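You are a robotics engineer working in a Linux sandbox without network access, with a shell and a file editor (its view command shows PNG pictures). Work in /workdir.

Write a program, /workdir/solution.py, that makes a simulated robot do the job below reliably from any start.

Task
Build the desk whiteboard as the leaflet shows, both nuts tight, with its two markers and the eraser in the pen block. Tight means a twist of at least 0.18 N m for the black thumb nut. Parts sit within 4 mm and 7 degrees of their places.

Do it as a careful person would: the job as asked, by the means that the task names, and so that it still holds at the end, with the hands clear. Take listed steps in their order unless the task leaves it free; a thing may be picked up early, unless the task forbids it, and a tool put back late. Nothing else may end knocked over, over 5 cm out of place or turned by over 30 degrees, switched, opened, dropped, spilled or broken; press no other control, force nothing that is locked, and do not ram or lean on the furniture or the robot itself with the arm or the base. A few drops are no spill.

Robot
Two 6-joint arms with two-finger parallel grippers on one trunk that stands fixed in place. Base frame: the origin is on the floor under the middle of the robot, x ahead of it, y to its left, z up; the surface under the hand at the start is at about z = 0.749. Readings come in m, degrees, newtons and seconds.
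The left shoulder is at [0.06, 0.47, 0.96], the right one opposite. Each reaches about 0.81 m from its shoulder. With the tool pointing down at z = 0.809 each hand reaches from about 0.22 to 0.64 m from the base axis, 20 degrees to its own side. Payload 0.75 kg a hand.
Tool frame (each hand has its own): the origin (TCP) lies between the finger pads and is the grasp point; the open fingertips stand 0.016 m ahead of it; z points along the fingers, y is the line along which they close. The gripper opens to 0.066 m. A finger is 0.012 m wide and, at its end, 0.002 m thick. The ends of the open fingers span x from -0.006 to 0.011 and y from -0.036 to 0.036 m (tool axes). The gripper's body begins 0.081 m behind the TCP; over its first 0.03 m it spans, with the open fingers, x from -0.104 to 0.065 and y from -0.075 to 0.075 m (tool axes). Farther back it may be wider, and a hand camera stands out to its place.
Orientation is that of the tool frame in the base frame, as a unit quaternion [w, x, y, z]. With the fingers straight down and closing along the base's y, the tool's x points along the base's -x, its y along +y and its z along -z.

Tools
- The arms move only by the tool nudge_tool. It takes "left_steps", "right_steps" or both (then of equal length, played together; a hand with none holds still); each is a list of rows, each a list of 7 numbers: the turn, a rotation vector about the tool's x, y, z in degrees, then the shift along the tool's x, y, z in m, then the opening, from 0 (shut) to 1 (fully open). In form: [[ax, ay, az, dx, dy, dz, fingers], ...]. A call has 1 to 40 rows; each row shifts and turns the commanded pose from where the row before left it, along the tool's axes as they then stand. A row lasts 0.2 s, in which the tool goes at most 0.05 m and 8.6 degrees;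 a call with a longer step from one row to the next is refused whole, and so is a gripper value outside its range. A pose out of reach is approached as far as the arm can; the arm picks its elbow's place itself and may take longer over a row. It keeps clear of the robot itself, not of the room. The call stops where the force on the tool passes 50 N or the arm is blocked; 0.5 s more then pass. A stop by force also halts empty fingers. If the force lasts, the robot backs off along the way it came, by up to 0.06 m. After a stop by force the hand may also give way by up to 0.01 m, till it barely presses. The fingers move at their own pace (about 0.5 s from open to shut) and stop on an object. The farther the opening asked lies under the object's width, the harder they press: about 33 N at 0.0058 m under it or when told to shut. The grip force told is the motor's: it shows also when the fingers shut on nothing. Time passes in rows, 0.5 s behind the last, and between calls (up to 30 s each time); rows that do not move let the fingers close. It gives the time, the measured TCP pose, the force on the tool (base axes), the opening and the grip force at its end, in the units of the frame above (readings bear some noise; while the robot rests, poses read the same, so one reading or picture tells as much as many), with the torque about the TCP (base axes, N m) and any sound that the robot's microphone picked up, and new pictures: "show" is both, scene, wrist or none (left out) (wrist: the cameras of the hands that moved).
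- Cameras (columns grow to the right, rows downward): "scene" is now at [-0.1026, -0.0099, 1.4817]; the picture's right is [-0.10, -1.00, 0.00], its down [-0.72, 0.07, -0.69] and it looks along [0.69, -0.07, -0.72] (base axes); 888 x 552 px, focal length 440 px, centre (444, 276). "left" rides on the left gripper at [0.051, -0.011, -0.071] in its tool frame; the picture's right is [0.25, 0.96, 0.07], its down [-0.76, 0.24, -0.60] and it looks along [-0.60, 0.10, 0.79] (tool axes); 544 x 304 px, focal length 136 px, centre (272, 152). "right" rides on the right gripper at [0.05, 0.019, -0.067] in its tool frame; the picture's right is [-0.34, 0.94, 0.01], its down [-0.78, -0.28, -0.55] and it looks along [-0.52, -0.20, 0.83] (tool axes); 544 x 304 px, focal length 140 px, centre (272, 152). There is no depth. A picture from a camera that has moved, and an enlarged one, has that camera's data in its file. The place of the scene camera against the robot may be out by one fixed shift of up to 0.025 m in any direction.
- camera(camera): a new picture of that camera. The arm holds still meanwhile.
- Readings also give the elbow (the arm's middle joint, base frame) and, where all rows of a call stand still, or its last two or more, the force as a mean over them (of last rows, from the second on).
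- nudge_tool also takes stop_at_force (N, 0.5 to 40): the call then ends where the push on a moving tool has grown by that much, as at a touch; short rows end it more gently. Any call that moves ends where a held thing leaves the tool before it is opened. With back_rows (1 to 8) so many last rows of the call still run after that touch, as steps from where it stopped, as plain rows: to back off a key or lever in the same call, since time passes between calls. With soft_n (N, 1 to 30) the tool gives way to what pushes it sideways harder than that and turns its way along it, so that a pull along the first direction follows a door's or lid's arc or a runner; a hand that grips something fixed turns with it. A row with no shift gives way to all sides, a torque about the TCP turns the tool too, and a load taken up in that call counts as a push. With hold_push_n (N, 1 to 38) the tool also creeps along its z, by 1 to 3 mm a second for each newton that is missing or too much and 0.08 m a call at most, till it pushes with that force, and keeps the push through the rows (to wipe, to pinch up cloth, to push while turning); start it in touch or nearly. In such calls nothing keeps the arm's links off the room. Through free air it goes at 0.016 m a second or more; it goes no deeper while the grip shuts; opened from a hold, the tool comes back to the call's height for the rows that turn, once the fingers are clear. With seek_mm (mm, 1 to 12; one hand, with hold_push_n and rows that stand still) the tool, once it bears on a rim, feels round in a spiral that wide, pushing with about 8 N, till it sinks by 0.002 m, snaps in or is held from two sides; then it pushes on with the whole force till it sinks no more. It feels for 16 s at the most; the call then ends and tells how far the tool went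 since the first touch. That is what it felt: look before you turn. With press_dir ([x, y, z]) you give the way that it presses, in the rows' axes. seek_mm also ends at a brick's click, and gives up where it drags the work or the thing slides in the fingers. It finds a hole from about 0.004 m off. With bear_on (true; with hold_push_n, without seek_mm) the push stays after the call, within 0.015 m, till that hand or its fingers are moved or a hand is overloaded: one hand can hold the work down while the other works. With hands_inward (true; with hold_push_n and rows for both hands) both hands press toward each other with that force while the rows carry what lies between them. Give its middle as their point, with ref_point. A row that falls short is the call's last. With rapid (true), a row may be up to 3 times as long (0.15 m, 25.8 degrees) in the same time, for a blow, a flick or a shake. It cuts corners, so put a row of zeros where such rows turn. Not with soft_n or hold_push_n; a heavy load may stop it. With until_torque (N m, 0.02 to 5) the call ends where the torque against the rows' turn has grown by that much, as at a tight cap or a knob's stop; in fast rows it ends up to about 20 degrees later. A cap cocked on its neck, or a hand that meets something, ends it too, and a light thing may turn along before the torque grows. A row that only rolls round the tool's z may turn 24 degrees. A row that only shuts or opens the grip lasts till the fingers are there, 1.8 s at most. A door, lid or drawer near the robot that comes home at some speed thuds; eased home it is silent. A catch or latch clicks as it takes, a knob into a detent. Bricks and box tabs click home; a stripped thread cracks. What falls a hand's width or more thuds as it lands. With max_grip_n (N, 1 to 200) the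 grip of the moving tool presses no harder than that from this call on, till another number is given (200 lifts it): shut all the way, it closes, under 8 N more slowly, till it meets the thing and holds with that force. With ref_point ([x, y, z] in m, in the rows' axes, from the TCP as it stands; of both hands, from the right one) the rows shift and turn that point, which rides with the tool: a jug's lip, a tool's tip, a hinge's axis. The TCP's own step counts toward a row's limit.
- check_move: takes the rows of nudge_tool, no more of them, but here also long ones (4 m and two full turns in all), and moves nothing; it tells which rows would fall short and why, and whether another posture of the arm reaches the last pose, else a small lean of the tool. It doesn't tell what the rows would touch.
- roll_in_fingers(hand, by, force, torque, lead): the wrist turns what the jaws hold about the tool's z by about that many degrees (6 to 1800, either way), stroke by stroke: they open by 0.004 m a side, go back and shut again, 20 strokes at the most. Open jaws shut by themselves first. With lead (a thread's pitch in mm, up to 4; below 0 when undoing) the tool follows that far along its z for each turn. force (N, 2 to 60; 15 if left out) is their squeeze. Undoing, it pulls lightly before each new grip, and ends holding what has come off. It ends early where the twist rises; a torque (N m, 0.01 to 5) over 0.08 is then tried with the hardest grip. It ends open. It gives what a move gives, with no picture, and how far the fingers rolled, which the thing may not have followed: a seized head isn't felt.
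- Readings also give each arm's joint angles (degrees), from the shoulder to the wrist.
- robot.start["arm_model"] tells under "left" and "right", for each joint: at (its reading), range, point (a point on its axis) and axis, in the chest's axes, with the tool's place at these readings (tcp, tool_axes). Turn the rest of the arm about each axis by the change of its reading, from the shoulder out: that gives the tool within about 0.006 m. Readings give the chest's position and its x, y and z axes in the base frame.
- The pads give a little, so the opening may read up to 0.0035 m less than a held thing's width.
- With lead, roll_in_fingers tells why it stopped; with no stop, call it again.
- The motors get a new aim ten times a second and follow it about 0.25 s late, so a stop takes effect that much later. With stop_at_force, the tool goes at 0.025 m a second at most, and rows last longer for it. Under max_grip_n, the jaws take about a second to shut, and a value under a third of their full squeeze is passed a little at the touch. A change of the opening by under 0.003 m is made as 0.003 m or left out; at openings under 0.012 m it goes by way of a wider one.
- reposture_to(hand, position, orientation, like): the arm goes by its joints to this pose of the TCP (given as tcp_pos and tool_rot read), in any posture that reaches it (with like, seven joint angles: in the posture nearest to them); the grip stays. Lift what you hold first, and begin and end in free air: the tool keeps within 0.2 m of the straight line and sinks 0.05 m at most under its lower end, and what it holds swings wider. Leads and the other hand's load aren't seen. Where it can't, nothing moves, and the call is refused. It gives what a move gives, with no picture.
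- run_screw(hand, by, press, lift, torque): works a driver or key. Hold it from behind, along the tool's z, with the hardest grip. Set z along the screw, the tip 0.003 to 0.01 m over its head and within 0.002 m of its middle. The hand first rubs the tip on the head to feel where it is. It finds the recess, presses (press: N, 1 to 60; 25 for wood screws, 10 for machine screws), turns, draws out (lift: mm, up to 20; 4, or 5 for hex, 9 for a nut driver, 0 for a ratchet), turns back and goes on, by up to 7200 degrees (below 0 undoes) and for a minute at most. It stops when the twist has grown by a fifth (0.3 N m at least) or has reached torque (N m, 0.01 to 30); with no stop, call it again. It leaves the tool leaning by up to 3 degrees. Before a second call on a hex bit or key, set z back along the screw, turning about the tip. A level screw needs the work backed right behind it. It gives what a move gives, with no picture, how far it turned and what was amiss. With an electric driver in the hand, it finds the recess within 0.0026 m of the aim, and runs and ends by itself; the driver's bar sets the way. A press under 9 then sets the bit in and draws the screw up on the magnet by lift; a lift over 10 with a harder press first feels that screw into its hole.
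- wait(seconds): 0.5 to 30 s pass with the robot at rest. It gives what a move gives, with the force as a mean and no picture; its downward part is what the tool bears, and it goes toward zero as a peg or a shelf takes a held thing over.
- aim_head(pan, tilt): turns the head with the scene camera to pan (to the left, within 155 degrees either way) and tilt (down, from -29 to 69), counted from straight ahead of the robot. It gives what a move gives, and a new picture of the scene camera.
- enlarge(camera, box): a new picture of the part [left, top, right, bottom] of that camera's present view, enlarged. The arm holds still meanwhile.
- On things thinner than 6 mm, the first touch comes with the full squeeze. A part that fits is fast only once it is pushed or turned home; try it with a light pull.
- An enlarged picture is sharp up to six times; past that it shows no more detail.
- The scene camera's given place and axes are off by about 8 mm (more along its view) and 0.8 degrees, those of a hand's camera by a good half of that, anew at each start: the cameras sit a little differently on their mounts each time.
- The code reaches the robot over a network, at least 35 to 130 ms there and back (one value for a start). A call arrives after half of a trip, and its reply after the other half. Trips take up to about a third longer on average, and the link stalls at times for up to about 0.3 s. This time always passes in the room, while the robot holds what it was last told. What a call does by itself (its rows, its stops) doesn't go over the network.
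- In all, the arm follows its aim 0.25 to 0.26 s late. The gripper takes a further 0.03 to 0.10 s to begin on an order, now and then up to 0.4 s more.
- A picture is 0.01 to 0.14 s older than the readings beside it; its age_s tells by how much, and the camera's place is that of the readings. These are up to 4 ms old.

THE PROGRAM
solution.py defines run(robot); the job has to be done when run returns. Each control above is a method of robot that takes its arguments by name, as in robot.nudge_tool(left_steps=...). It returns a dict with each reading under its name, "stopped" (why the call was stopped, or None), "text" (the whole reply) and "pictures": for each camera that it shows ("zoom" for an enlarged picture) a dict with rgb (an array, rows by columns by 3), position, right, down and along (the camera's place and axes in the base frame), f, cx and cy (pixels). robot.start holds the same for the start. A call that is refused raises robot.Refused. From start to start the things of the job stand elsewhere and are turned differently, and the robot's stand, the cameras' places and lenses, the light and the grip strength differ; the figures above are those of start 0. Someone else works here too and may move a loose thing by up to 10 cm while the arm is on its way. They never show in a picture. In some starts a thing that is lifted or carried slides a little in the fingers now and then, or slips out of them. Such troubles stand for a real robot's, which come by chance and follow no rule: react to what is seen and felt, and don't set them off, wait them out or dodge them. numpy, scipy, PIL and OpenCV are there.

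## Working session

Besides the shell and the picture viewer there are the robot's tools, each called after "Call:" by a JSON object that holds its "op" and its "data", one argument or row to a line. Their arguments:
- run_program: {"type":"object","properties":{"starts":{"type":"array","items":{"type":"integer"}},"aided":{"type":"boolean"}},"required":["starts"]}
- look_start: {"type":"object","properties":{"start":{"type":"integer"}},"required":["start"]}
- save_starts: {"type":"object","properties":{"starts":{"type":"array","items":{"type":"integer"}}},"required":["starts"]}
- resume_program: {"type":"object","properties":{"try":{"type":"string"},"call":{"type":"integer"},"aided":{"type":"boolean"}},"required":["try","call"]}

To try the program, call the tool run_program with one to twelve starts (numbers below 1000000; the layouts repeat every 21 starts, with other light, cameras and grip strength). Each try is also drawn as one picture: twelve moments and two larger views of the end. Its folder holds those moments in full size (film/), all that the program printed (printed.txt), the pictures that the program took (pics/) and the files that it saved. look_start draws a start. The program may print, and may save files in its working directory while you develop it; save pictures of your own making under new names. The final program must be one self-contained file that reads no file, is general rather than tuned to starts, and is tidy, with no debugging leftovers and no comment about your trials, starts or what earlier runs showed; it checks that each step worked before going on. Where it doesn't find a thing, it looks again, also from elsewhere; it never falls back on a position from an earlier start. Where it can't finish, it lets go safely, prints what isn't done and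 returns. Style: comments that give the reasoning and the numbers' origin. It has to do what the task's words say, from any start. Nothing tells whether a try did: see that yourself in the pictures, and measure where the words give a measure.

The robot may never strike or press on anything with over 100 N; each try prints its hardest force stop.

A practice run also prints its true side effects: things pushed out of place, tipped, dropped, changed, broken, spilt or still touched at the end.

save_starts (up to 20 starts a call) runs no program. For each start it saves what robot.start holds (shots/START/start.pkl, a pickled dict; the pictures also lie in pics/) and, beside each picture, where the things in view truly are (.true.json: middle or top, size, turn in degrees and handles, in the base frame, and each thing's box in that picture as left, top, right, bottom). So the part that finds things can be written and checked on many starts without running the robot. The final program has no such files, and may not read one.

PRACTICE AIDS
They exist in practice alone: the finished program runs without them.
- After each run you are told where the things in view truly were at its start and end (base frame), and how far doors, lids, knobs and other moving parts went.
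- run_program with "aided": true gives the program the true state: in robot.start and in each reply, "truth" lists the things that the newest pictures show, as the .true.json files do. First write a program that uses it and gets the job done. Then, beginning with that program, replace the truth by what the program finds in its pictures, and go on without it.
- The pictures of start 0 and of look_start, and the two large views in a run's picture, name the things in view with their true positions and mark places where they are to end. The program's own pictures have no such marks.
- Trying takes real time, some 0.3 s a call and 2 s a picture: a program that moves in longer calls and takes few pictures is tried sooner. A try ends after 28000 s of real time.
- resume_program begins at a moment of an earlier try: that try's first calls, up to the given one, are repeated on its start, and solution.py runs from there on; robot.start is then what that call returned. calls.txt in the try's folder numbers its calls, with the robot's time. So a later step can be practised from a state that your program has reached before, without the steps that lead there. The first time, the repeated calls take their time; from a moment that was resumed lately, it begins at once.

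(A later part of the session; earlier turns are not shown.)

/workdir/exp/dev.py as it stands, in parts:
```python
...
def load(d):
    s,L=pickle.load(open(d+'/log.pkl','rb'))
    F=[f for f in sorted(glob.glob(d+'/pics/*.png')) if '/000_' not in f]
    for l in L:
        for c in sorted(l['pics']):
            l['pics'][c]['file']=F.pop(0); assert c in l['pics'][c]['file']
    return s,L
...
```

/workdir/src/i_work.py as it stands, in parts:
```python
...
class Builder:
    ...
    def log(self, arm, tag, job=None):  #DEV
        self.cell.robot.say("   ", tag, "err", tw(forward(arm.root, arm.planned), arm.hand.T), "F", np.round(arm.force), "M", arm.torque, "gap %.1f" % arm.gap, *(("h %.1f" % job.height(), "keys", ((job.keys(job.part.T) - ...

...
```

```bash
cd /workdir && cat src/g_plan.py src/h_jobs.py
```

```text
# ----------------------------------------------------------------------------
# Choosing grips. The frame stands at the edge of the arms' reach, so the hands
# have to lean, and a part can often not be built in with the grip (or the arm)
# that takes it up. It then changes hands in the air.
# ----------------------------------------------------------------------------
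HOVER = 30.0          # a part is brought this high over where it goes in, and measured there
HANDS_APART = 14.0
ROOMY, SNUG = 15.0, 9.0       # how much wider than a part the fingers are to take it, and to let it go
# Tool axes for closing along a part's x, y or z, before it is leant about that line.
CLOSING = {"x": rz(90 * DEG) @ ry(math.pi), "y": ry(math.pi), "z": rx(90 * DEG) @ ry(90 * DEG)}


class Grips:
    """The ways to hold a part: tool poses in its frame (turns x grips), with widths and costs."""

    def __init__(self, part):
        scale, rows = part.shape.scale, []
        for closing, width, point, cost in GRIP_POINTS[part.recipe]:
            for lean, roll in itertools.product(range(0, 360, 15), (0, math.pi)):
                T = pose(scale * np.array(point), CLOSING[closing] @ ry(lean * DEG) @ rz(roll)) @ pose(-PAD)
                rows.append((T, scale * width, cost))
        T, self.width, self.cost = (np.array(column) for column in zip(*rows))
        self.turns = np.array([turned_about(np.eye(4), part.shape.middle * EZ, R) for R in TURNS[part.recipe]])
        self.T = self.turns[:, None] @ T


def along_y(closing, width, z, ys, reach, cost=0.0):
    """Grip points along a part; one that is reach off the middle costs 1, as the weight then twists it."""
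    return [(closing, width, (0, y, z), cost + (y / reach) ** 2) for y in ys]


GRIP_POINTS = {
    post_shape: [(c, 18, (0, 0, z), ((z - 110) / 60) ** 2) for c in "xy" for z in (45, 80, 110, 140, 175)],
    rail_shape: [p for c in "xz" for p in along_y(c, RAIL, RAIL / 2, (0, 20, 40, 65), 40)],
    cork_shape: along_y("x", 6, CORK - 11, (0, 25, 50, 75, 105), 50) + along_y("z", CORK, CORK / 2, (0, 20, 40, 60), 35),
    panel_shape: along_y("x", 6, PANEL - 11, (0, 25, 50, 75), 35),
    bar_shape: along_y("x", 20, BAR / 2, (0, 15, 45, 70), 35) + along_y("z", BAR, BAR / 2, (0, 15, 45), 35, 1),
    sign_shape: along_y("x", 12.3, 25, (0, 18, 34), 30) + along_y("z", 27, 22.5, (0, 12), 30, 0.5),
    nut_shape: [("y", 26, (0, 0, 10.5), 0)],
    block_shape: along_y("x", 36, 18, (0, 30, -30, 55, -55, 75, -75, 90, -90), 50),
    marker_shape: [("y", 13.3, (0, 0, z), abs(z - 75) / 30) for z in (50, 78, 98)],
    eraser_shape: (along_y("x", 25.6, 22, (0, 18), 20) + along_y("y", 59.6, 22, (0,), 20, 1)
                   + along_y("z", 32, 16, (0, 18), 20, 0.5)),
}
# The turns that leave a part as good as it was.
ONE_WAY, TWO_WAYS = [np.eye(3)], [np.eye(3), rz(math.pi)]
FOUR_WAYS, ROUND = TWO_WAYS + [rx(math.pi), ry(math.pi)], [rz(k * 15 * DEG) for k in range(24)]
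TURNS = {post_shape: ONE_WAY, rail_shape: FOUR_WAYS, cork_shape: FOUR_WAYS, panel_shape: FOUR_WAYS,
         bar_shape: TWO_WAYS, sign_shape: TWO_WAYS, nut_shape: ROUND, block_shape: ONE_WAY,
         marker_shape: ROUND, eraser_shape: TWO_WAYS}


def rate(arm, ways, gaps, fixed, flips=SIDES, least=1.5):
    """Cost (inf: no good) and first posture of each way, which is a few tool poses along one movement."""
    shape, ways = ways.shape[:-3], ways.reshape((-1,) + ways.shape[-3:])
    gaps = np.broadcast_to(gaps, shape).ravel()
    best, first = np.full(len(ways), np.inf), np.zeros((len(ways), 6))
    for flip in flips:
        q = backward(arm.base, ways, flip)
        spare, room = ease(q).min(1), np.full(len(q), least + 12.0)
        swing = np.abs(np.diff(q, axis=1)).max((1, 2))
        left = np.flatnonzero((spare > 2) & (swing < 50 * DEG))
        for k in range(q.shape[1])[::-1]:
            boxes = arm_boxes(arm.base, q[left, k], gaps[left])
            extra = 0 if k else 4        # free travel ends at the first pose, some millimetres off
            room[left] = np.minimum(room[left], clearance(boxes, fixed, least + 12 + extra) - extra)
            left = left[room[left] > least]
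        left = left[np.minimum(own_room(q[left, 0]), own_room(q[left, -1])) > 3]
        stretch = np.maximum(38 - q[left, :, 2].min(1) / DEG, 0) / 3
        cost = stretch + 12 / spare[left] + 5 / (room[left] - least + 1) + swing[left] + 0.3 * (flip < 0)
        better = cost < best[left]
        best[left[better]], first[left[better]] = cost[better], q[left[better], 0]
    return best.reshape(shape), first.reshape(shape + (6,))


def best_swing(cell, nut, width):
    """The arm and the tool poses (nut's frame, one a row) of the longest clockwise stroke, and its stand-off."""
    fixed, options = cell.obstacles(without=[nut]), []
    turns = poses(np.zeros(3), about(2, -np.arange(0, 360, 8) * DEG))
    for arm, lean, flip in itertools.product(cell.arms, range(-90, 91, 15), SIDES):
        # Leaning fingers take hold higher up, or their lower corners would sweep the bar.
        T = turns @ pose((10.5 + 3.3 * math.sin(abs(lean) * DEG)) * EZ, CLOSING["y"] @ ry(lean * DEG)) @ pose(-PAD)
        cost, q = rate(arm, nut.T @ np.stack([back(T), T], 1), width, fixed, (flip,))
        good = (cost < 7) & (np.abs(q - np.roll(q, -1, 0)).max(1) < 20 * DEG)
        rows = np.cumprod([np.roll(good, -k) for k in range(38)], axis=0).sum(0)
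        k = rows.argmax()
        if rows[k] > 3:
            options.append((50 / rows[k] + (lean / 55) ** 2, arm, np.roll(T, -k, 0)[:rows[k]], q[k]))
    if not options:
        raise Setback("no hand can turn the nut")
    return min(options, key=lambda option: option[0])[1:]


def best_of(cost):
    return np.unravel_index(np.argmin(cost), cost.shape)


class Plan:
    """What each grip on a part is worth to each arm, for taking it up and for building it in."""

    def __init__(self, cell, job):
        self.cell, self.job, self.part = cell, job, job.part
        self.grips = grips = Grips(job.part)
        self.fixed = cell.obstacles(without=[job.part])
        self.own = placed(np.eye(4), job.part.shape.hulls)
        self.cost = np.where(clearance(hand_boxes(grips.T[0], grips.width + ROOMY), self.own) > 5, grips.cost, np.inf)
        self.building = {arm: self.cost + self.rate_building(arm, grips.T, grips.width)[0].min(0) for arm in cell.arms}

    def stand_off(self, T, width):
        """Where the hand waits before these grips: far enough back for the errors of free travel."""
        by = np.full(T.shape[:-2] + (1,), 42.0)
        for _ in range(4):
            by += 15 * (clearance(hand_boxes(back(T, by), width + ROOMY), self.own) < 12).reshape(by.shape)
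        return back(T, by)

    def rate_building(self, arm, T, width):
        """Cost, first posture and the best of the job's ways to end (height over the seat, pitch)."""
        job, shape = self.job, T.shape[:-2]
        best, first, end = np.full(shape, np.inf), np.zeros(shape + (6,)), np.zeros(shape + (2,))
        away = inverse(T[0]) @ self.stand_off(T[0], width)
        for low, pitch, dislike in job.endings():
            way = [job.guide(h, low, pitch) @ T for h in np.linspace(job.depth + HOVER, low, 3 + int(job.depth / 50))]
            way = np.stack(way[:-1] + [way[-1] @ away, back(way[-1], 20), way[-1]], -3)
            cost, q = rate(arm, way, np.minimum(width + SNUG, OPEN), self.fixed)
            better = cost + dislike < best
            best[better], first[better], end[better] = cost[better] + dislike, q[better], (low, pitch)
        return best, first, end

    def rate_taking(self, arm):
        T = self.part.T @ self.grips.T
        off = self.part.T @ self.grips.turns[:, None] @ self.stand_off(self.grips.T[0], self.grips.width)
        way = np.stack([off, up(T, self.job.lift), back(T, 15), T], -3)
        cost, q = rate(arm, way, np.minimum(self.grips.width + ROOMY, OPEN), self.fixed)
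        return cost + self.cost, q

    def meeting(self, giver, held, width, worth):
        """The best hand-over from these grips: (cost, which of them, taker's grip, width, both postures)."""
        taker = self.cell.other(giver)
        good = np.flatnonzero(worth < min(worth.min() + 5, np.inf))
        turn, grip = (k.ravel() for k in np.meshgrid(range(len(self.grips.turns)), good))
        T, widths = self.grips.T[turn, grip], self.grips.width[grip]
        leaving = joined([hand_boxes(back(held, by), width + ROOMY) for by in (0, 25, 50)])
        apart = np.minimum(*(clearance(hand_boxes(back(T, by), widths + ROOMY), leaving, 40) for by in (0, 35)))
        order = np.argsort(np.where(apart > HANDS_APART, worth[grip] + 40 / np.maximum(apart, 1), np.inf))
        for k in order[:min(6, (apart > HANDS_APART).sum())]:
            found = self.meeting_place(giver, taker, (held, T[k]), (width + ROOMY, widths[k] + ROOMY))
            if found:
                return 4 + worth[grip[k]] + 40 / apart[k] + 0.3 * found[0], T[k], widths[k], found[1:]
        return np.inf, None, None, None

    def meeting_place(self, giver, taker, grips, gaps, count=1200):
        # High over the desk, between the arms, in any attitude.
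        R = Rotation.random(count, RANDOM).as_matrix()
        middle = RANDOM.uniform((360, -80, 1030), (470, 80, 1150), (count, 3))
        H = poses(middle - R @ (grips[0] + grips[1])[:3, 3] / 2, R)
        # A long part is measured best when it lies across the scene camera's view.
        along = H[:, :3, np.argmax(self.part.shape.high - self.part.shape.low)]
        cost, postures = 4 * (along * unit(middle - self.cell.eye.T[:3, 3])).sum(1) ** 2, []
        for arm, G, gap in zip((giver, taker), grips, gaps):
            way = [H @ G, H @ self.stand_off(G, gap - ROOMY)]
            own, q = rate(arm, np.stack(way if arm is giver else way[::-1], -3), gap, self.fixed, least=25)
            # Turning the forearm over takes time, and a hand that points up hides nothing but strains nothing either.
            cost, postures = cost + own + 0.3 * np.abs(q[:, 3]) + 0.1 * np.abs(q[:, 5]), postures + [q]
            keep = np.isfinite(cost)
            H, cost, postures = H[keep], cost[keep], [q[keep] for q in postures]
        for k in np.argsort(cost)[:8]:
            a, b = (arm_boxes(arm.base, q[k], gap) for arm, q, gap in zip((giver, taker), postures, gaps))
            if clearance(a, b)[0] > HANDS_APART and clearance(placed(H[k], self.part.shape.hulls), self.fixed)[0] > 25:
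                return cost[k], postures[0][k], postures[1][k]
        return None

    def onward(self, arm, held, width, patient):
        """A hand-over that leads on from a grip; if patient, also by way of a grip that is then handed back."""
        found = self.meeting(arm, held, width, self.building[self.cell.other(arm)])
        worth = self.cost + RANDOM.uniform(0, 2, len(self.cost))
        for _ in range(12 if patient and found[0] == np.inf else 0):
            cost, *between = self.meeting(arm, held, width, worth)
            if cost < np.inf:
                cost += self.onward(self.cell.other(arm), *between[:2], False)[0]
            if cost < found[0]:
                found = (cost, *between)
            worth = self.cost + RANDOM.uniform(0, 4, len(self.cost))
        return found

    def first_grip(self, shun):
        """The arm, grip, width and posture to take the part up with; shun(arm, grips) adds to their cost."""
        options, rated = [], []
        for arm in self.cell.arms:
            cost, q = self.rate_taking(arm)
            cost = cost + shun(arm, self.grips.T)
            k = best_of(cost + self.building[arm])
            options.append(((cost + self.building[arm])[k], arm, k, q[k]))
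            rated += [(cost[k], arm, k, q[k]) for k in zip(*np.nonzero(np.isfinite(cost)))]
        rated.sort(key=lambda option: option[0])
        for patient in (False, True) if self.job.CHANGES_HANDS else ():
            least = 6.5 + min(b.min() for b in self.building.values()) + 7 * patient
            for cost, arm, k, q in rated[:4 if patient else 30]:
                if cost + least < min(option[0] for option in options):
                    cost += self.onward(arm, self.grips.T[k], self.grips.width[k[1]], patient)[0]
                    options.append((cost, arm, k, q))
        cost, arm, k, q = min(options, key=lambda option: option[0])
        self.cell.robot.say("  plan", self.part.name, "direct", np.array([o[0] for o in options[:2]]), "take", "%.1f" % (rated + [[np.inf]])[0][0], "build", np.array([b.min() for b in self.building.values()]), "best %.1f" % cost, arm.name, self.grips.T[k][:3, 3], "z", self.grips.T[k][:3, 2], "y", self.grips.T[k][:3, 1])  #DEV
        if cost == np.inf:
            raise Setback(f"no grip on the {self.part.name} leads to its place")
        return arm, self.grips.T[k], self.grips.width[k[1]], q


POST_PLAY = spread(0.2, [0.6, 0.6, 1])      # a post leans in its socket, by up to 3 mm at its top


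class Job:
    """How one part is built in. Sizes are nominal; seat(h) is the part's pose h mm over its place."""

    DEPTH = 0.0        # how far it goes in
    SLIDES = (0,)      # how much of that it may slide by itself, where no hand fits any more
    PITCHES = (0,)     # by how many degrees the hand may tip up about the part, once its mates guide it
    LIFT = 30.0        # how far it is raised straight when it is taken up
    LEAD_IN = (1.0, 1.0)     # how near, along the foot's x and y, its keys have to come
    PRESS = 8.0        # the command goes this far past the seat; the arm gives about 0.7 N for each mm
    CHANGES_HANDS = True
    KEYS = [(0, 0, 0)]       # the spots of the part that meet their mates first

    def __init__(self, cell, part, mates, place):
        self.cell, self.part, self.mates, self.place = cell, part, mates, place
        self.depth, self.lift = cell.scale * self.DEPTH, self.LIFT

    def seat(self, height):
        return self.mates[0].T @ pose(self.cell.scale * self.place[:3, 3] + height * EZ, self.place[:3, :3])

    def endings(self):
        return [(low, pitch * DEG, (low / 20) ** 2 + pitch / 25) for low in self.SLIDES for pitch in self.PITCHES]

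    def guide(self, height, low, pitch):
        """The frame that the grip follows on the way in. The hand tips up over the last 60 mm."""
        return self.seat(height) @ pose(R=ry(pitch * np.clip(1 - (height - low) / 60, 0, 1)))

    def keys(self, T):
        return apply(T, self.cell.scale * np.array(self.KEYS, float))

    def height(self):
        """How high the part's highest key is over its seat."""
        return (self.keys(self.part.T) - self.keys(self.seat(0)))[:, 2].max()

    def sideways(self):
        """How far its keys are off their way in, as a share of what the lead-ins take."""
        miss = (self.keys(self.part.T) - self.keys(self.seat(self.height()))) @ self.cell.foot.T[:3, :2]
        return np.linalg.norm(miss / self.LEAD_IN, axis=1).max()

    def loose_mates(self):
        """The parts that take this one, with how far they may have moved since they were last measured."""
        return {m: POST_PLAY if m.recipe is post_shape else spread([1 + m.sways] * 2 + [0.3], 0.3)
                for m in self.mates if m is not self.cell.foot}


class PostJob(Job):
    DEPTH, LIFT = SOCKET_TOP - PLATE, 45.0


class SlatJob(Job):
    """Rails, cork and panel run down the grooves of both posts."""

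    # Let go more than 30 mm up, a slat see-saws on the lower finger till its ends leave the grooves.
    SLIDES, PITCHES, KEYS = (0, 8, 16, 24), (0, 15, 25, 35), [(0, side * SPAN / 2, 0) for side in SIDES]

    def __init__(self, cell, part, mates, place):
        super().__init__(cell, part, mates, place)
        self.depth = cell.scale * (self.DEPTH or POST_TOP - place[2, 3])

    def seat(self, height):
        z = self.cell.scale * (self.place[2, 3] - PLATE) + height
        left, right = (apply(post.T, z * EZ) for post in self.mates)
        across = left - right
        return pose((left + right) / 2, rz(math.atan2(-across[0], across[1])))


class PanelJob(SlatJob):
    SLIDES, PITCHES = range(0, 57, 8), (0,)


class BarJob(SlatJob):
    DEPTH, SLIDES, PITCHES, KEYS = POST_LENGTH - POST_BODY, (0, 14), (0,), [(0, side * STUD_Y, 0) for side in SIDES]


class SignJob(Job):
    DEPTH, KEYS = PEG, [(0, side * 30, 0) for side in SIDES]


class NutJob(Job):
    """A nut slides half way down its stud; there the thread begins."""

    THREAD = 5.0
    DEPTH, PRESS, CHANGES_HANDS = POST_LENGTH - POST_BODY - BAR - THREAD, 3.0, False

    def loose_mates(self):
        # The stud itself is small and shiny, but the bar goes where it goes.
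        post, bar = self.mates
        holes = apply(bar.T, self.cell.scale * np.array([(0, side * STUD_Y, BAR) for side in SIDES]))
        bar.T = shifted(bar.T, min(self.seat(-self.THREAD)[:3, 3] - holes, key=norm))
        bar.attach(post)
        return {post: POST_PLAY, bar: doubt_about(bar, self.seat(0), spread(0.4, [0.5, 0.5, 1]))}


class BlockJob(Job):
    DEPTH, KEYS = PIN_TOP - PLATE, [(0, side * PIN_Y, 0) for side in SIDES]


class MarkerJob(Job):
    DEPTH, LIFT = 24.0, 42.0


class EraserJob(Job):
    DEPTH, KEYS = 12.0, [(0, side * 29, 0) for side in SIDES]


# The leaflet, step by step: the part, how it goes in, the steps whose parts take it, and its place on them.
STEPS = {
    "left post": ("post", PostJob, ["foot"], pose((FRAME_X, POST_Y, PLATE))),
    "right post": ("post", PostJob, ["foot"], pose((FRAME_X, -POST_Y, PLATE), rz(math.pi))),
    "lower rail": ("rail", SlatJob, ["left post", "right post"], pose(SOCKET_TOP * EZ)),
    "cork": ("cork", SlatJob, ["left post", "right post"], pose((SOCKET_TOP + RAIL) * EZ)),
    "upper rail": ("rail", SlatJob, ["left post", "right post"], pose((SOCKET_TOP + RAIL + CORK) * EZ)),
    "panel": ("panel", PanelJob, ["left post", "right post"], pose((SOCKET_TOP + 2 * RAIL + CORK) * EZ)),
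    "bar": ("bar", BarJob, ["left post", "right post"], pose(POST_TOP * EZ)),
    "sign": ("sign", SignJob, ["bar"], pose((BAR - PEG) * EZ)),
    "left nut": ("nut", NutJob, ["left post", "bar"], pose((0, STUD_Y - POST_Y, POST_BODY + BAR + NutJob.THREAD))),
    "right nut": ("nut", NutJob, ["right post", "bar"], pose((0, STUD_Y - POST_Y, POST_BODY + BAR + NutJob.THREAD))),
    "block": ("block", BlockJob, ["foot"], pose((PIN_X, 0, PLATE))),
    "eraser": ("eraser", EraserJob, ["block"], pose((0, POCKET_Y, BLOCK - EraserJob.DEPTH))),
    "blue marker": ("blue marker", MarkerJob, ["block"], pose((0, HOLE_YS[0], BLOCK - MarkerJob.DEPTH))),
    "red marker": ("red marker", MarkerJob, ["block"], pose((0, HOLE_YS[1], BLOCK - MarkerJob.DEPTH))),
}
```

```bash
cd /workdir && cat src/i_work.py exp/e10.py exp/e11.py exp/mock.py all.sh lg.sh show.py
```

```text
# ----------------------------------------------------------------------------
# The handwork.
# ----------------------------------------------------------------------------
PITCH = 1.0         # of the studs' thread; a nut is down after some six turns
TIGHT = 0.28        # N m: the 0.18 that the task asks for, and the reading's error on top


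def corners(body):
    return apply(body.T, body.shape.corners)


def around(points, by):
    return np.vstack([np.reshape(points, (-1, 3)) + by * side * axis for axis in np.eye(3) for side in SIDES])


def grip_doubt(arm, mm, degrees):
    """Between the fingertips a part can slide and swing, but hardly shift across them."""
    return doubt_about(arm.load, arm.hand.T @ pose(PAD), spread([mm, 0.6, mm], [0.5 * degrees, degrees, 0.3 * degrees]))


class Builder:
    def __init__(self, cell):
        self.cell, self.done = cell, {"foot": cell.foot}

    def log(self, arm, tag, job=None):  #DEV
        self.cell.robot.say("   ", tag, "err", tw(forward(arm.root, arm.planned), arm.hand.T), "F", np.round(arm.force), "M", arm.torque, "gap %.1f" % arm.gap, *(("h %.1f" % job.height(), "keys", ((job.keys(job.part.T) - job.keys(job.seat(job.height()))) @ self.cell.foot.T[:3, :3]).ravel()) if job else ()))  #DEV

    def holder(self, part):
        return next((arm for arm in self.cell.arms if arm.load is part), None)

    def close_on(self, arm, T, width):
        """Bring the open fingers from their stand-off round a part, and shut them."""
        def good():
            miss = twist_between(T, arm.hand.T)
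            return norm(miss[:3] @ T[:3, :3] / (2.2, 1.5, 2.2)) < 1 and norm(miss[3:]) < 1.2 * DEG

        arm.follow(arm.line(back(T, 20)), 0.4)
        self.log(arm, "near")  #DEV
        arm.follow(arm.line(T, 6), 0.35)
        self.log(arm, "at")  #DEV
        if not good():
            arm.arrive(T, 6 * T[:3, 2], good, 3)
        globals().get("WIDTH", {})[arm.name] = width  #DEV
        arm.grip(0, max_grip_n=200)
        self.log(arm, "shut on %.1f" % width)  #DEV
        if not -3.5 < arm.gap - width < 2.5:
            raise Setback(f"the {arm.name} fingers shut to {arm.gap:.1f} mm on a part of {width:.1f} mm")

    def take(self, job, plan):
        cell, part = self.cell, job.part
        arm, grip, width, q = plan.first_grip(lambda arm, T: 0)
        cell.park(cell.other(arm))
        arm.opening = min(width + ROOMY, OPEN)
        globals().get("WIDTH", {})[arm.name] = 0  #DEV
        cell.go(arm, q)
        self.log(arm, "pre")  #DEV
        cell.robot.tag = "take"  #DEV
        before = part.T  #DEV
        cell.survey({part: spread([2, 2, 0.5], [0.5, 0.5, 2])},
                    [(arm.camera, corners(part), 3), (cell.eye, corners(part), 5)])
        cell.robot.say("    moved", tw(before, part.T))  #DEV
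        T = part.T @ grip
        self.close_on(arm, T, width)
        part.attach(arm.hand)
        arm.load = part
        arm.follow(arm.line(up(T, job.lift), 6), 0.5)
        self.log(arm, "lifted")  #DEV
        self.check_grip(arm)

    def check_grip(self, arm):
        cell, part = self.cell, arm.load
        cell.robot.tag = "held"  #DEV
        before = part.local  #DEV
        cell.survey({part: grip_doubt(arm, 0.6, 3)}, [(arm.camera, corners(part), 3), (cell.eye, corners(part), 5)],
                    {part: grip_doubt(arm, 5, 8)})
        cell.robot.say("    slid", tw(pose(PAD), part.local @ inverse(before) @ pose(PAD)))  #DEV

    def hand_over(self, plan, giver):
        cell, part, taker = self.cell, giver.load, self.cell.other(giver)
        cost, grip, width, postures = plan.onward(giver, inverse(part.local), giver.gap, True)
        if cost == np.inf:
            raise Setback(f"the {part.name} can't change hands")
        cell.robot.say("  hand over %.1f" % cost, grip[:3, 3], "z", grip[:3, 2], "y", grip[:3, 1], np.rint(np.array(postures) / DEG).tolist())  #DEV
        cell.go(giver, postures[0])
        taker.opening = min(width + ROOMY, OPEN)
        globals().get("WIDTH", {})[taker.name] = 0  #DEV
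        self.check_grip(giver)
        cell.go(taker, backward(taker.base, part.T @ plan.stand_off(grip, width), np.sign(postures[1][4])))
        self.log(taker, "pre")  #DEV
        cell.robot.tag = "over"  #DEV
        cell.survey({part: grip_doubt(giver, 1, 1)},
                    [(taker.camera, corners(part), 3), (giver.camera, corners(part), 3), (cell.eye, corners(part), 5)])
        self.close_on(taker, part.T @ grip, width)
        giver.note(cell.robot.wait(seconds=0.5))
        taker.load = part
        self.let_go(plan, giver, taker.hand, ROOMY)
        cell.park(giver)
        self.check_grip(taker)

    def aim_at_seat(self, job, arm, mm, degrees):
        cell, part = self.cell, job.part
        spots = np.stack([job.keys(part.T), job.keys(job.seat(job.depth))], 1)
        spots = [spots] if np.ptp(spots, axis=0).max() < 100 else spots
        views = [(arm.camera, None)] + [(camera, around(s, 22), 6) for s in spots for camera in (arm.camera, cell.eye)
                                        if camera.lens.shows(s).any()]
        before, mates = part.local, [m.T for m in job.mates]  #DEV
        cell.survey({part: grip_doubt(arm, mm, degrees), **job.loose_mates()}, views, {part: grip_doubt(arm, 5, 5)})
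        cell.robot.say("    slid", tw(pose(PAD), part.local @ inverse(before) @ pose(PAD)), "mates", *[tw(T, m.T) for T, m in zip(mates, job.mates)])  #DEV

    def lower(self, job, arm, low, pitch):
        """Bring the part from over its place down to low over its seat."""
        def tool(height):
            return job.guide(height, low, pitch) @ inverse(job.part.local)

        def behind():
            return arm.hand.T[2, 3] - forward(arm.root, arm.planned)[2, 3]

        self.cell.robot.tag = "hover"  #DEV
        self.aim_at_seat(job, arm, 1.5, 2.5)
        self.log(arm, "hover", job)  #DEV
        arm.follow(arm.line(tool(job.depth + 18)) + arm.line(tool(job.depth + 10), 5, tool(job.depth + 18)), 0.4)
        self.log(arm, "near", job)  #DEV
        self.cell.robot.tag = "near"  #DEV
        self.aim_at_seat(job, arm, 0.6, 0.6)
        arm.arrive(tool(job.depth + 3), -7 * EZ, lambda: job.sideways() < 1)
        self.log(arm, "entry", job)  #DEV
        height = job.depth + 3
        while height > low:
            heights = np.linspace(height, max(low, min(height - 12, max(2 * height - job.depth - 12, height - 30))), 7)
            height = heights[-1]
            weak = {"max_grip_n": 4} if pitch and height < low + 60 else {}
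            arm.follow([arm.posture(tool(h)) for h in heights[1:]], **weak)
            self.log(arm, "to %.0f" % height, job)  #DEV
            for radius in (2, 3, 4):
                if behind() < 4:
                    break
                self.wiggle(arm, tool(height), radius)
                self.log(arm, "wiggle", job)  #DEV
            if pitch and weak: self.cell.robot.fitlog("pitch", None, [self.cell.snap(arm.camera), self.cell.snap(self.cell.eye, corners(job.part))])  #DEV
            if behind() > 4 and height > low + 12:
                self.cell.robot.tag = "stuck"  #DEV
                self.aim_at_seat(job, arm, 2, 2.5)  #DEV
                self.log(arm, "stuck", job)  #DEV
                raise Setback(f"the {job.part.name} does not go in")
        if low == 0 and not pitch:
            arm.follow(arm.line(tool(-job.PRESS), 4))
            self.log(arm, "pressed", job)  #DEV

    def wiggle(self, arm, T, radius):
        """Circle about a pose. A part that hangs on an edge of its lead-in then passes over its hole."""
        swell = np.minimum(1, 3 * np.sin(np.linspace(0, math.pi, 18)[1:]))
        arm.follow([arm.posture(shifted(T, radius * s * rz(0.8 * k) @ EX)) for k, s in enumerate(swell)])

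    def insert(self, plan, arm, q, end):
        cell, job, part = self.cell, plan.job, plan.part
        cell.park(cell.other(arm))
        cell.go(arm, q)
        self.lower(job, arm, *end)
        self.let_go(plan, arm, job.mates[0] if len(job.mates) == 1 or isinstance(job, NutJob) else cell.foot, SNUG)
        cell.park(arm)
        part.T = job.seat(0)
        cell.robot.tag = "seated"  #DEV
        cell.survey({part: spread([0.3, 0.3, 3], [0.7, 0.7, 0.3]), **job.loose_mates()}, [(cell.eye, np.vstack([corners(b) for b in [part, *job.loose_mates()]]), 6)], {part: spread([0.5, 0.5, 15], [4, 1, 0.5])})
        cell.robot.say("  seated", tw(job.seat(0), part.T))  #DEV

    def let_go(self, plan, arm, bearer, wider):
        part, grip = arm.load, inverse(arm.load.local)
        away = inverse(grip) @ plan.stand_off(grip, arm.gap)
        part.attach(bearer)
        arm.load = None
        # Ease off first, or the hand would spring on as the fingers open.
        if norm(twist_between(arm.hand.T, forward(arm.root, arm.planned))[:3]) > 3:
            arm.follow(arm.line(arm.hand.T))
        arm.grip(arm.gap + wider)
        self.log(arm, "open")  #DEV
        arm.follow(arm.line(forward(arm.root, arm.planned) @ away, 10))

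    def tighten(self, job):
        """Turn a nut down, stroke by stroke.

        The grip is a slip clutch, good for about 0.02 N m per newton; it is raised till the twist is enough."""
        cell, nut = self.cell, job.part
        width = 26 * cell.scale
        nut.T = job.seat(-job.THREAD)
        arm, stroke, q = best_swing(cell, nut, width + ROOMY)
        cell.robot.say("  swing", arm.name, 8 * len(stroke) - 8, "lean %.0f" % (math.acos(min(1, -stroke[0][2, 2])) / DEG), np.rint(q / DEG))  #DEV
        nut.T = job.seat(0)
        cell.park(cell.other(arm))
        arm.opening = width + ROOMY
        cell.go(arm, q)
        cell.robot.tag = "nut"  #DEV
        cell.survey({nut: spread([0.3, 0.3, 2], 0.5), **job.loose_mates()},
                    [(arm.camera, None)] + [(camera, around(nut.middle, 35)) for camera in (arm.camera, cell.eye)])
        height, squeeze, idle, firm = job.height(), 17.0, None, 0
        cell.robot.say("  nut at %.1f" % height)  #DEV
        arm.follow(arm.line(job.seat(height) @ stroke[0]), 0.4)
        turn = (len(stroke) - 1) * 8 / 360
        for turns in np.arange(0, 7.5 + 7 * turn, turn):
            postures = list(arm.posture(job.seat(max(height - PITCH * turns, -job.THREAD)) @ stroke))
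            if turns:
                arm.follow([arm.planned] + postures[-2::-1], 0.2)
                arm.opening = 0.0
            arm.follow([arm.planned] + postures[1:], max_grip_n=squeeze)
            arm.opening = width + ROOMY
            if not turns:
                idle = arm.torque[2]       # the first stroke is made with open fingers: it shows the joints' friction
                continue
            twist = arm.torque[2] - idle
            if turns < 2.5 * turn or twist > 0.07: self.log(arm, "turns %.1f sq %.0f twist %.2f" % (turns, squeeze, twist))  #DEV
            firm = firm + 1 if twist > TIGHT else 0
            if firm == 2 or abs(arm.gap - width) > 3:
                break
            if not firm and (twist > 0.12 or turns > 7):
                squeeze = min(1.25 * squeeze, 40)
        arm.grip(arm.opening)
        arm.follow(arm.line(back(forward(arm.root, arm.planned))))
        nut.T = job.seat(max(height - PITCH * turns, -job.THREAD))
        if firm < 2:
            raise Setback("the nut does not come tight")

    def bring(self, job):
        cell, part = self.cell, job.part
        plan = Plan(cell, job)
        if not self.holder(part):
            self.take(job, plan)
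        for _ in range(4):
            arm = self.holder(part)
            cost, q, end = plan.rate_building(arm, plan.grips.turns @ inverse(part.local), arm.gap)
            k = np.argmin(cost)
            cell.robot.say("  build", arm.name, "%.1f" % cost[k], "end", end[k], np.rint(q[k] / DEG))  #DEV
            if cost[k] < plan.building[cell.other(arm)].min() + 9 or cost[k] < np.inf and not job.CHANGES_HANDS:
                part.local = part.local @ inverse(plan.grips.turns[k])
                return self.insert(plan, arm, q[k], end[k])
            self.hand_over(plan, arm)

    def step(self, name):
        kind, Kind, mates, place = STEPS[name]
        part = min((p for p in self.cell.parts if p.name == kind and not p.built), key=lambda p: p.T[0, 3])
        self.bring(Kind(self.cell, part, [self.done[m] for m in mates], place))
        part.built, self.done[name] = True, part
def main(R):
    c=aided_start(R);b=Builder(c)
    for name in STEPS:
        if 'nut' in name: continue
        R.say('=====',name);b.step(name);R.checkpoint(b,name);report(R,b,name)
def main(R):
    global best_swing
    b=R.restore(glob.glob('/workdir/runs/016_start8/state_red*')[0]);c=b.cell;upgrade(c);b.done['sign'].attach(b.done['bar'])
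    kind,Kind,mates,place=STEPS['left nut'];part=min((p for p in c.parts if p.name==kind),key=lambda p:p.T[0,3])
    job=Kind(c,part,[b.done[m] for m in mates],place);b.bring(job);part.sways=part.built=True;R.checkpoint((b,job),'on')
    b.tighten(job)
# kinematic stand-in: python3 exp/mock.py START  (runs solution.py with blind fits)
import sys,os,pickle,glob
n=int(sys.argv[1]);os.makedirs('/tmp/mock%d'%n,exist_ok=True);os.chdir('/tmp/mock%d'%n)
exec(compile(open('/workdir/solution.py').read(),'/workdir/solution.py','exec'))
MOCK=True
S=pickle.load(open('/workdir/shots/%d/start.pkl'%n,'rb'))
s0,L0=pickle.load(open(glob.glob('/workdir/runs/00[89]_start%d'%n)[0]+'/log.pkl','rb'));TR=[]
for r in [s0]+[l['r'] for l in L0]:
    for t in r.get('truth',[]):
        if 'size' in t and not any(t['name']==u['name'] and t['centre']==u['centre'] for u in TR): TR.append(t)
S['truth']=TR
class Mock:
    class Refused(Exception): pass
    def __init__(s):
        s.start=S;s.A={k:Arm(s,k) for k in ('left','right')};s.q={k:a.aim for k,a in s.A.items()};s.g={k:.066 for k in s.A};s.t=0;s.r=dict(s.q)
    def rep(s,**k):
        r=dict(stopped=None,text='',t=s.t,truth=TR,pictures={});r.update(k)
        for h,a in s.A.items():
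            T=forward(a.nominal,s.r[h]);x,y,z,w=Rotation.from_matrix(T[:3,:3]).as_quat()
            r.update({h+'_tcp_pos':T[:3,3]/1e3,h+'_tool_rot':[w,x,y,z],h+'_joint angles':a.to_readings(s.r[h]),h+'_finger_gap':s.g[h],h+'_ft_force':[0,0,0],h+'_ft_torque':[0,0,0]})
        return r
    def to(s,h,q): s.q[h]=q;g=burden(q);m=q+SAG*g;B=STICK+RUB*abs(g);s.r[h]=np.clip(s.r[h],m-B,m+B)
    def nudge_tool(s,**k):
        for h,a in s.A.items():
            for r in k.get(h+'_steps',[]):
                assert norm(r[:3])<8.6 and norm(r[3:6])<.05 and 0<=r[6]<=1,r
                s.to(h,backward(a.nominal,forward(a.nominal,s.q[h])@pose(np.array(r[3:6])*1e3,rotation(np.array(r[:3])*DEG)),np.sign(s.q[h][4])));s.t+=.2
                s.g[h]=max(r[6]*.066,WIDTH.get(h,0)/1e3)
        s.t+=.6;return s.rep()
    def reposture_to(s,hand,position,orientation,like): s.to(hand,s.A[hand].from_readings(like));s.t+=1.5;return s.rep()
    def aim_head(s,**k): return s.rep(pictures=S['pictures'])
    def wait(s,seconds): s.t+=seconds;return s.rep()
    def camera(s,camera): return dict(text='',pictures={camera:S['pictures'][camera]})
    def enlarge(s,camera,box):
        p=dict(S['pictures'][camera]);z=p['rgb'].shape[1]/(box[2]-box[0]);p.update(f=p['f']*z,cx=(p['cx']-box[0])*z,cy=(p['cy']-box[1])*z);return dict(text='',pictures={'zoom':p})
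WIDTH={}
def _search(self,reach): self.offsets=np.zeros((len(self.uv),5));self.trust=np.full((len(self.uv),5),.75)
Probes.search=_search
Logged.fitlog=lambda s,tag,fit,pics,text='':s.say('  fit',tag,fit and fit.support(),text)
Logged.checkpoint=lambda *a:None
if os.path.exists('/workdir/exp/mockx.py'): exec(open('/workdir/exp/mockx.py').read())
run(Mock())
export OMP_NUM_THREADS=1
echo ${@:-0 1 2 3 4 5 6 7 8 9 10 11 12 34 14 15 16 17 18 19} | tr ' ' '\n' | xargs -P2 -n1 python3 /workdir/exp/mock.py
# lg.sh RUN_startN "step name" [width]
sed -n "/===== $2/,/TRUE $2\|CRASH/p" runs/$1/out.txt | sed -E 's/^\[([0-9]+) t[0-9]+ w[0-9]+ c[0-9]+\] */\1 /; s/ +/ /g; s/\[ /[/g; s/ \]/]/g; s/([0-9]\.[0-9])[0-9]/\1/g; s/M \[[^]]*\] //' | cut -c1-${3:-170}
import sys,cv2,glob,os,numpy as np
sys.path.insert(0,'/workdir/src');from plot import grid
# show.py COLS WIDTH pattern[@x0,y0,x1,y1] ...
n,w=int(sys.argv[1]),int(sys.argv[2]);I=[]
for a in sys.argv[3:]:
    a,_,c=a.partition('@')
    for f in sorted(glob.glob(a if a[0] in '/v' else '/workdir/runs/'+a)):
        if f.endswith('json'): continue
        i=cv2.imread(f)
        if c: x0,y0,x1,y1=map(int,c.split(','));i=i[y0:y1,x0:x1]
        if f.endswith('png'): i=(255*(i/255.)**.7).astype(np.uint8)
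        I.append(cv2.resize(i,(w,int(w*i.shape[0]/i.shape[1])),interpolation=cv2.INTER_AREA if w<i.shape[1] else cv2.INTER_CUBIC))
if os.path.exists('/workdir/v/p.png'): os.remove('/workdir/v/p.png')
grid(I,n,'/workdir/v/p.png')
```

```bash
cd /workdir; python3 show.py 3 620 '/workdir/data/col/4[2-7]/pics/000_scene.png' '/workdir/data/col/4[2-7]/pics/00[5-7]_scene.png'; python3 - <<'E'
import pickle
s,L=pickle.load(open('/workdir/data/col/45/log.pkl','rb'))
for t in s['truth']: print({k:v for k,v in t.items() if k not in('box',)})
E
```

```text
{'name': 'grooved post', 'centre': [0.546, 0.376, 0.866], 'size': [0.018, 0.018, 0.217], 'yaw': 178.0, 'tilt': 0, 'foot_top_z': [0.758, 0.975]}
{'name': 'grooved post', 'centre': [0.466, 0.379, 0.866], 'size': [0.018, 0.018, 0.217], 'yaw': -91.0, 'tilt': 0, 'foot_top_z': [0.758, 0.975]}
{'name': 'cross rail', 'centre': [0.441, 0.333, 0.774], 'size': [0.231, 0.014, 0.014], 'yaw': 175.0, 'tilt': 0, 'foot_top_z': [0.767, 0.781]}
{'name': 'cork strip', 'centre': [0.416, -0.228, 0.775], 'size': [0.231, 0.006, 0.035], 'yaw': -158.0, 'tilt': 0, 'foot_top_z': [0.758, 0.792]}
{'name': 'cross rail', 'centre': [0.449, 0.289, 0.774], 'size': [0.231, 0.014, 0.014], 'yaw': 177.0, 'tilt': 0, 'foot_top_z': [0.767, 0.781]}
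{'name': 'white panel', 'centre': [0.422, -0.3, 0.81], 'size': [0.231, 0.006, 0.104], 'yaw': 178.0, 'tilt': 0, 'foot_top_z': [0.758, 0.862]}
{'name': 'top bar', 'centre': [0.441, 0.221, 0.773], 'size': [0.27, 0.02, 0.012], 'yaw': 178.0, 'tilt': 0, 'foot_top_z': [0.767, 0.779]}
{'name': 'yellow sign', 'centre': [0.3, -0.063, 0.775], 'size': [0.089, 0.012, 0.036], 'yaw': -134.0, 'tilt': 0, 'foot_top_z': [0.758, 0.793]}
{'name': 'pen block', 'centre': [0.337, 0.097, 0.771], 'size': [0.199, 0.036, 0.028], 'yaw': -69.0, 'tilt': 0, 'foot_top_z': [0.758, 0.785]}
{'name': 'slim blue marker', 'centre': [0.322, 0.384, 0.817], 'size': [0.014, 0.014, 0.111], 'yaw': 76.0, 'tilt': 0, 'foot_top_z': [0.761, 0.873]}
{'name': 'slim red marker', 'centre': [0.387, 0.382, 0.817], 'size': [0.014, 0.014, 0.111], 'yaw': -85.0, 'tilt': 0, 'foot_top_z': [0.761, 0.873]}
{'name': 'green eraser', 'centre': [0.494, -0.34, 0.773], 'size': [0.06, 0.026, 0.032], 'yaw': -5.0, 'tilt': 0, 'foot_top_z': [0.758, 0.789]}
{'name': 'black thumb nut', 'centre': [0.245, -0.178, 0.761], 'size': [0.026, 0.026, 0.015], 'yaw': 88.0, 'tilt': 90, 'foot_top_z': [0.745, 0.777]}
{'name': 'black thumb nut', 'centre': [0.568, -0.144, 0.765], 'size': [0.026, 0.026, 0.015], 'yaw': 175.0, 'tilt': 0, 'foot_top_z': [0.758, 0.772]}
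{'name': 'framing board', 'centre': [0.434, 0.033, 0.767], 'size': [0.755, 0.318, 0.037], 'yaw': -92.0, 'tilt': 0, 'foot_top_z': [0.749, 0.785]}
{'name': 'memo board foot', 'centre': [0.494, 0.03, 0.778], 'size': [0.298, 0.129, 0.042], 'yaw': -92.0, 'tilt': 0, 'foot_top_z': [0.758, 0.799]}
```

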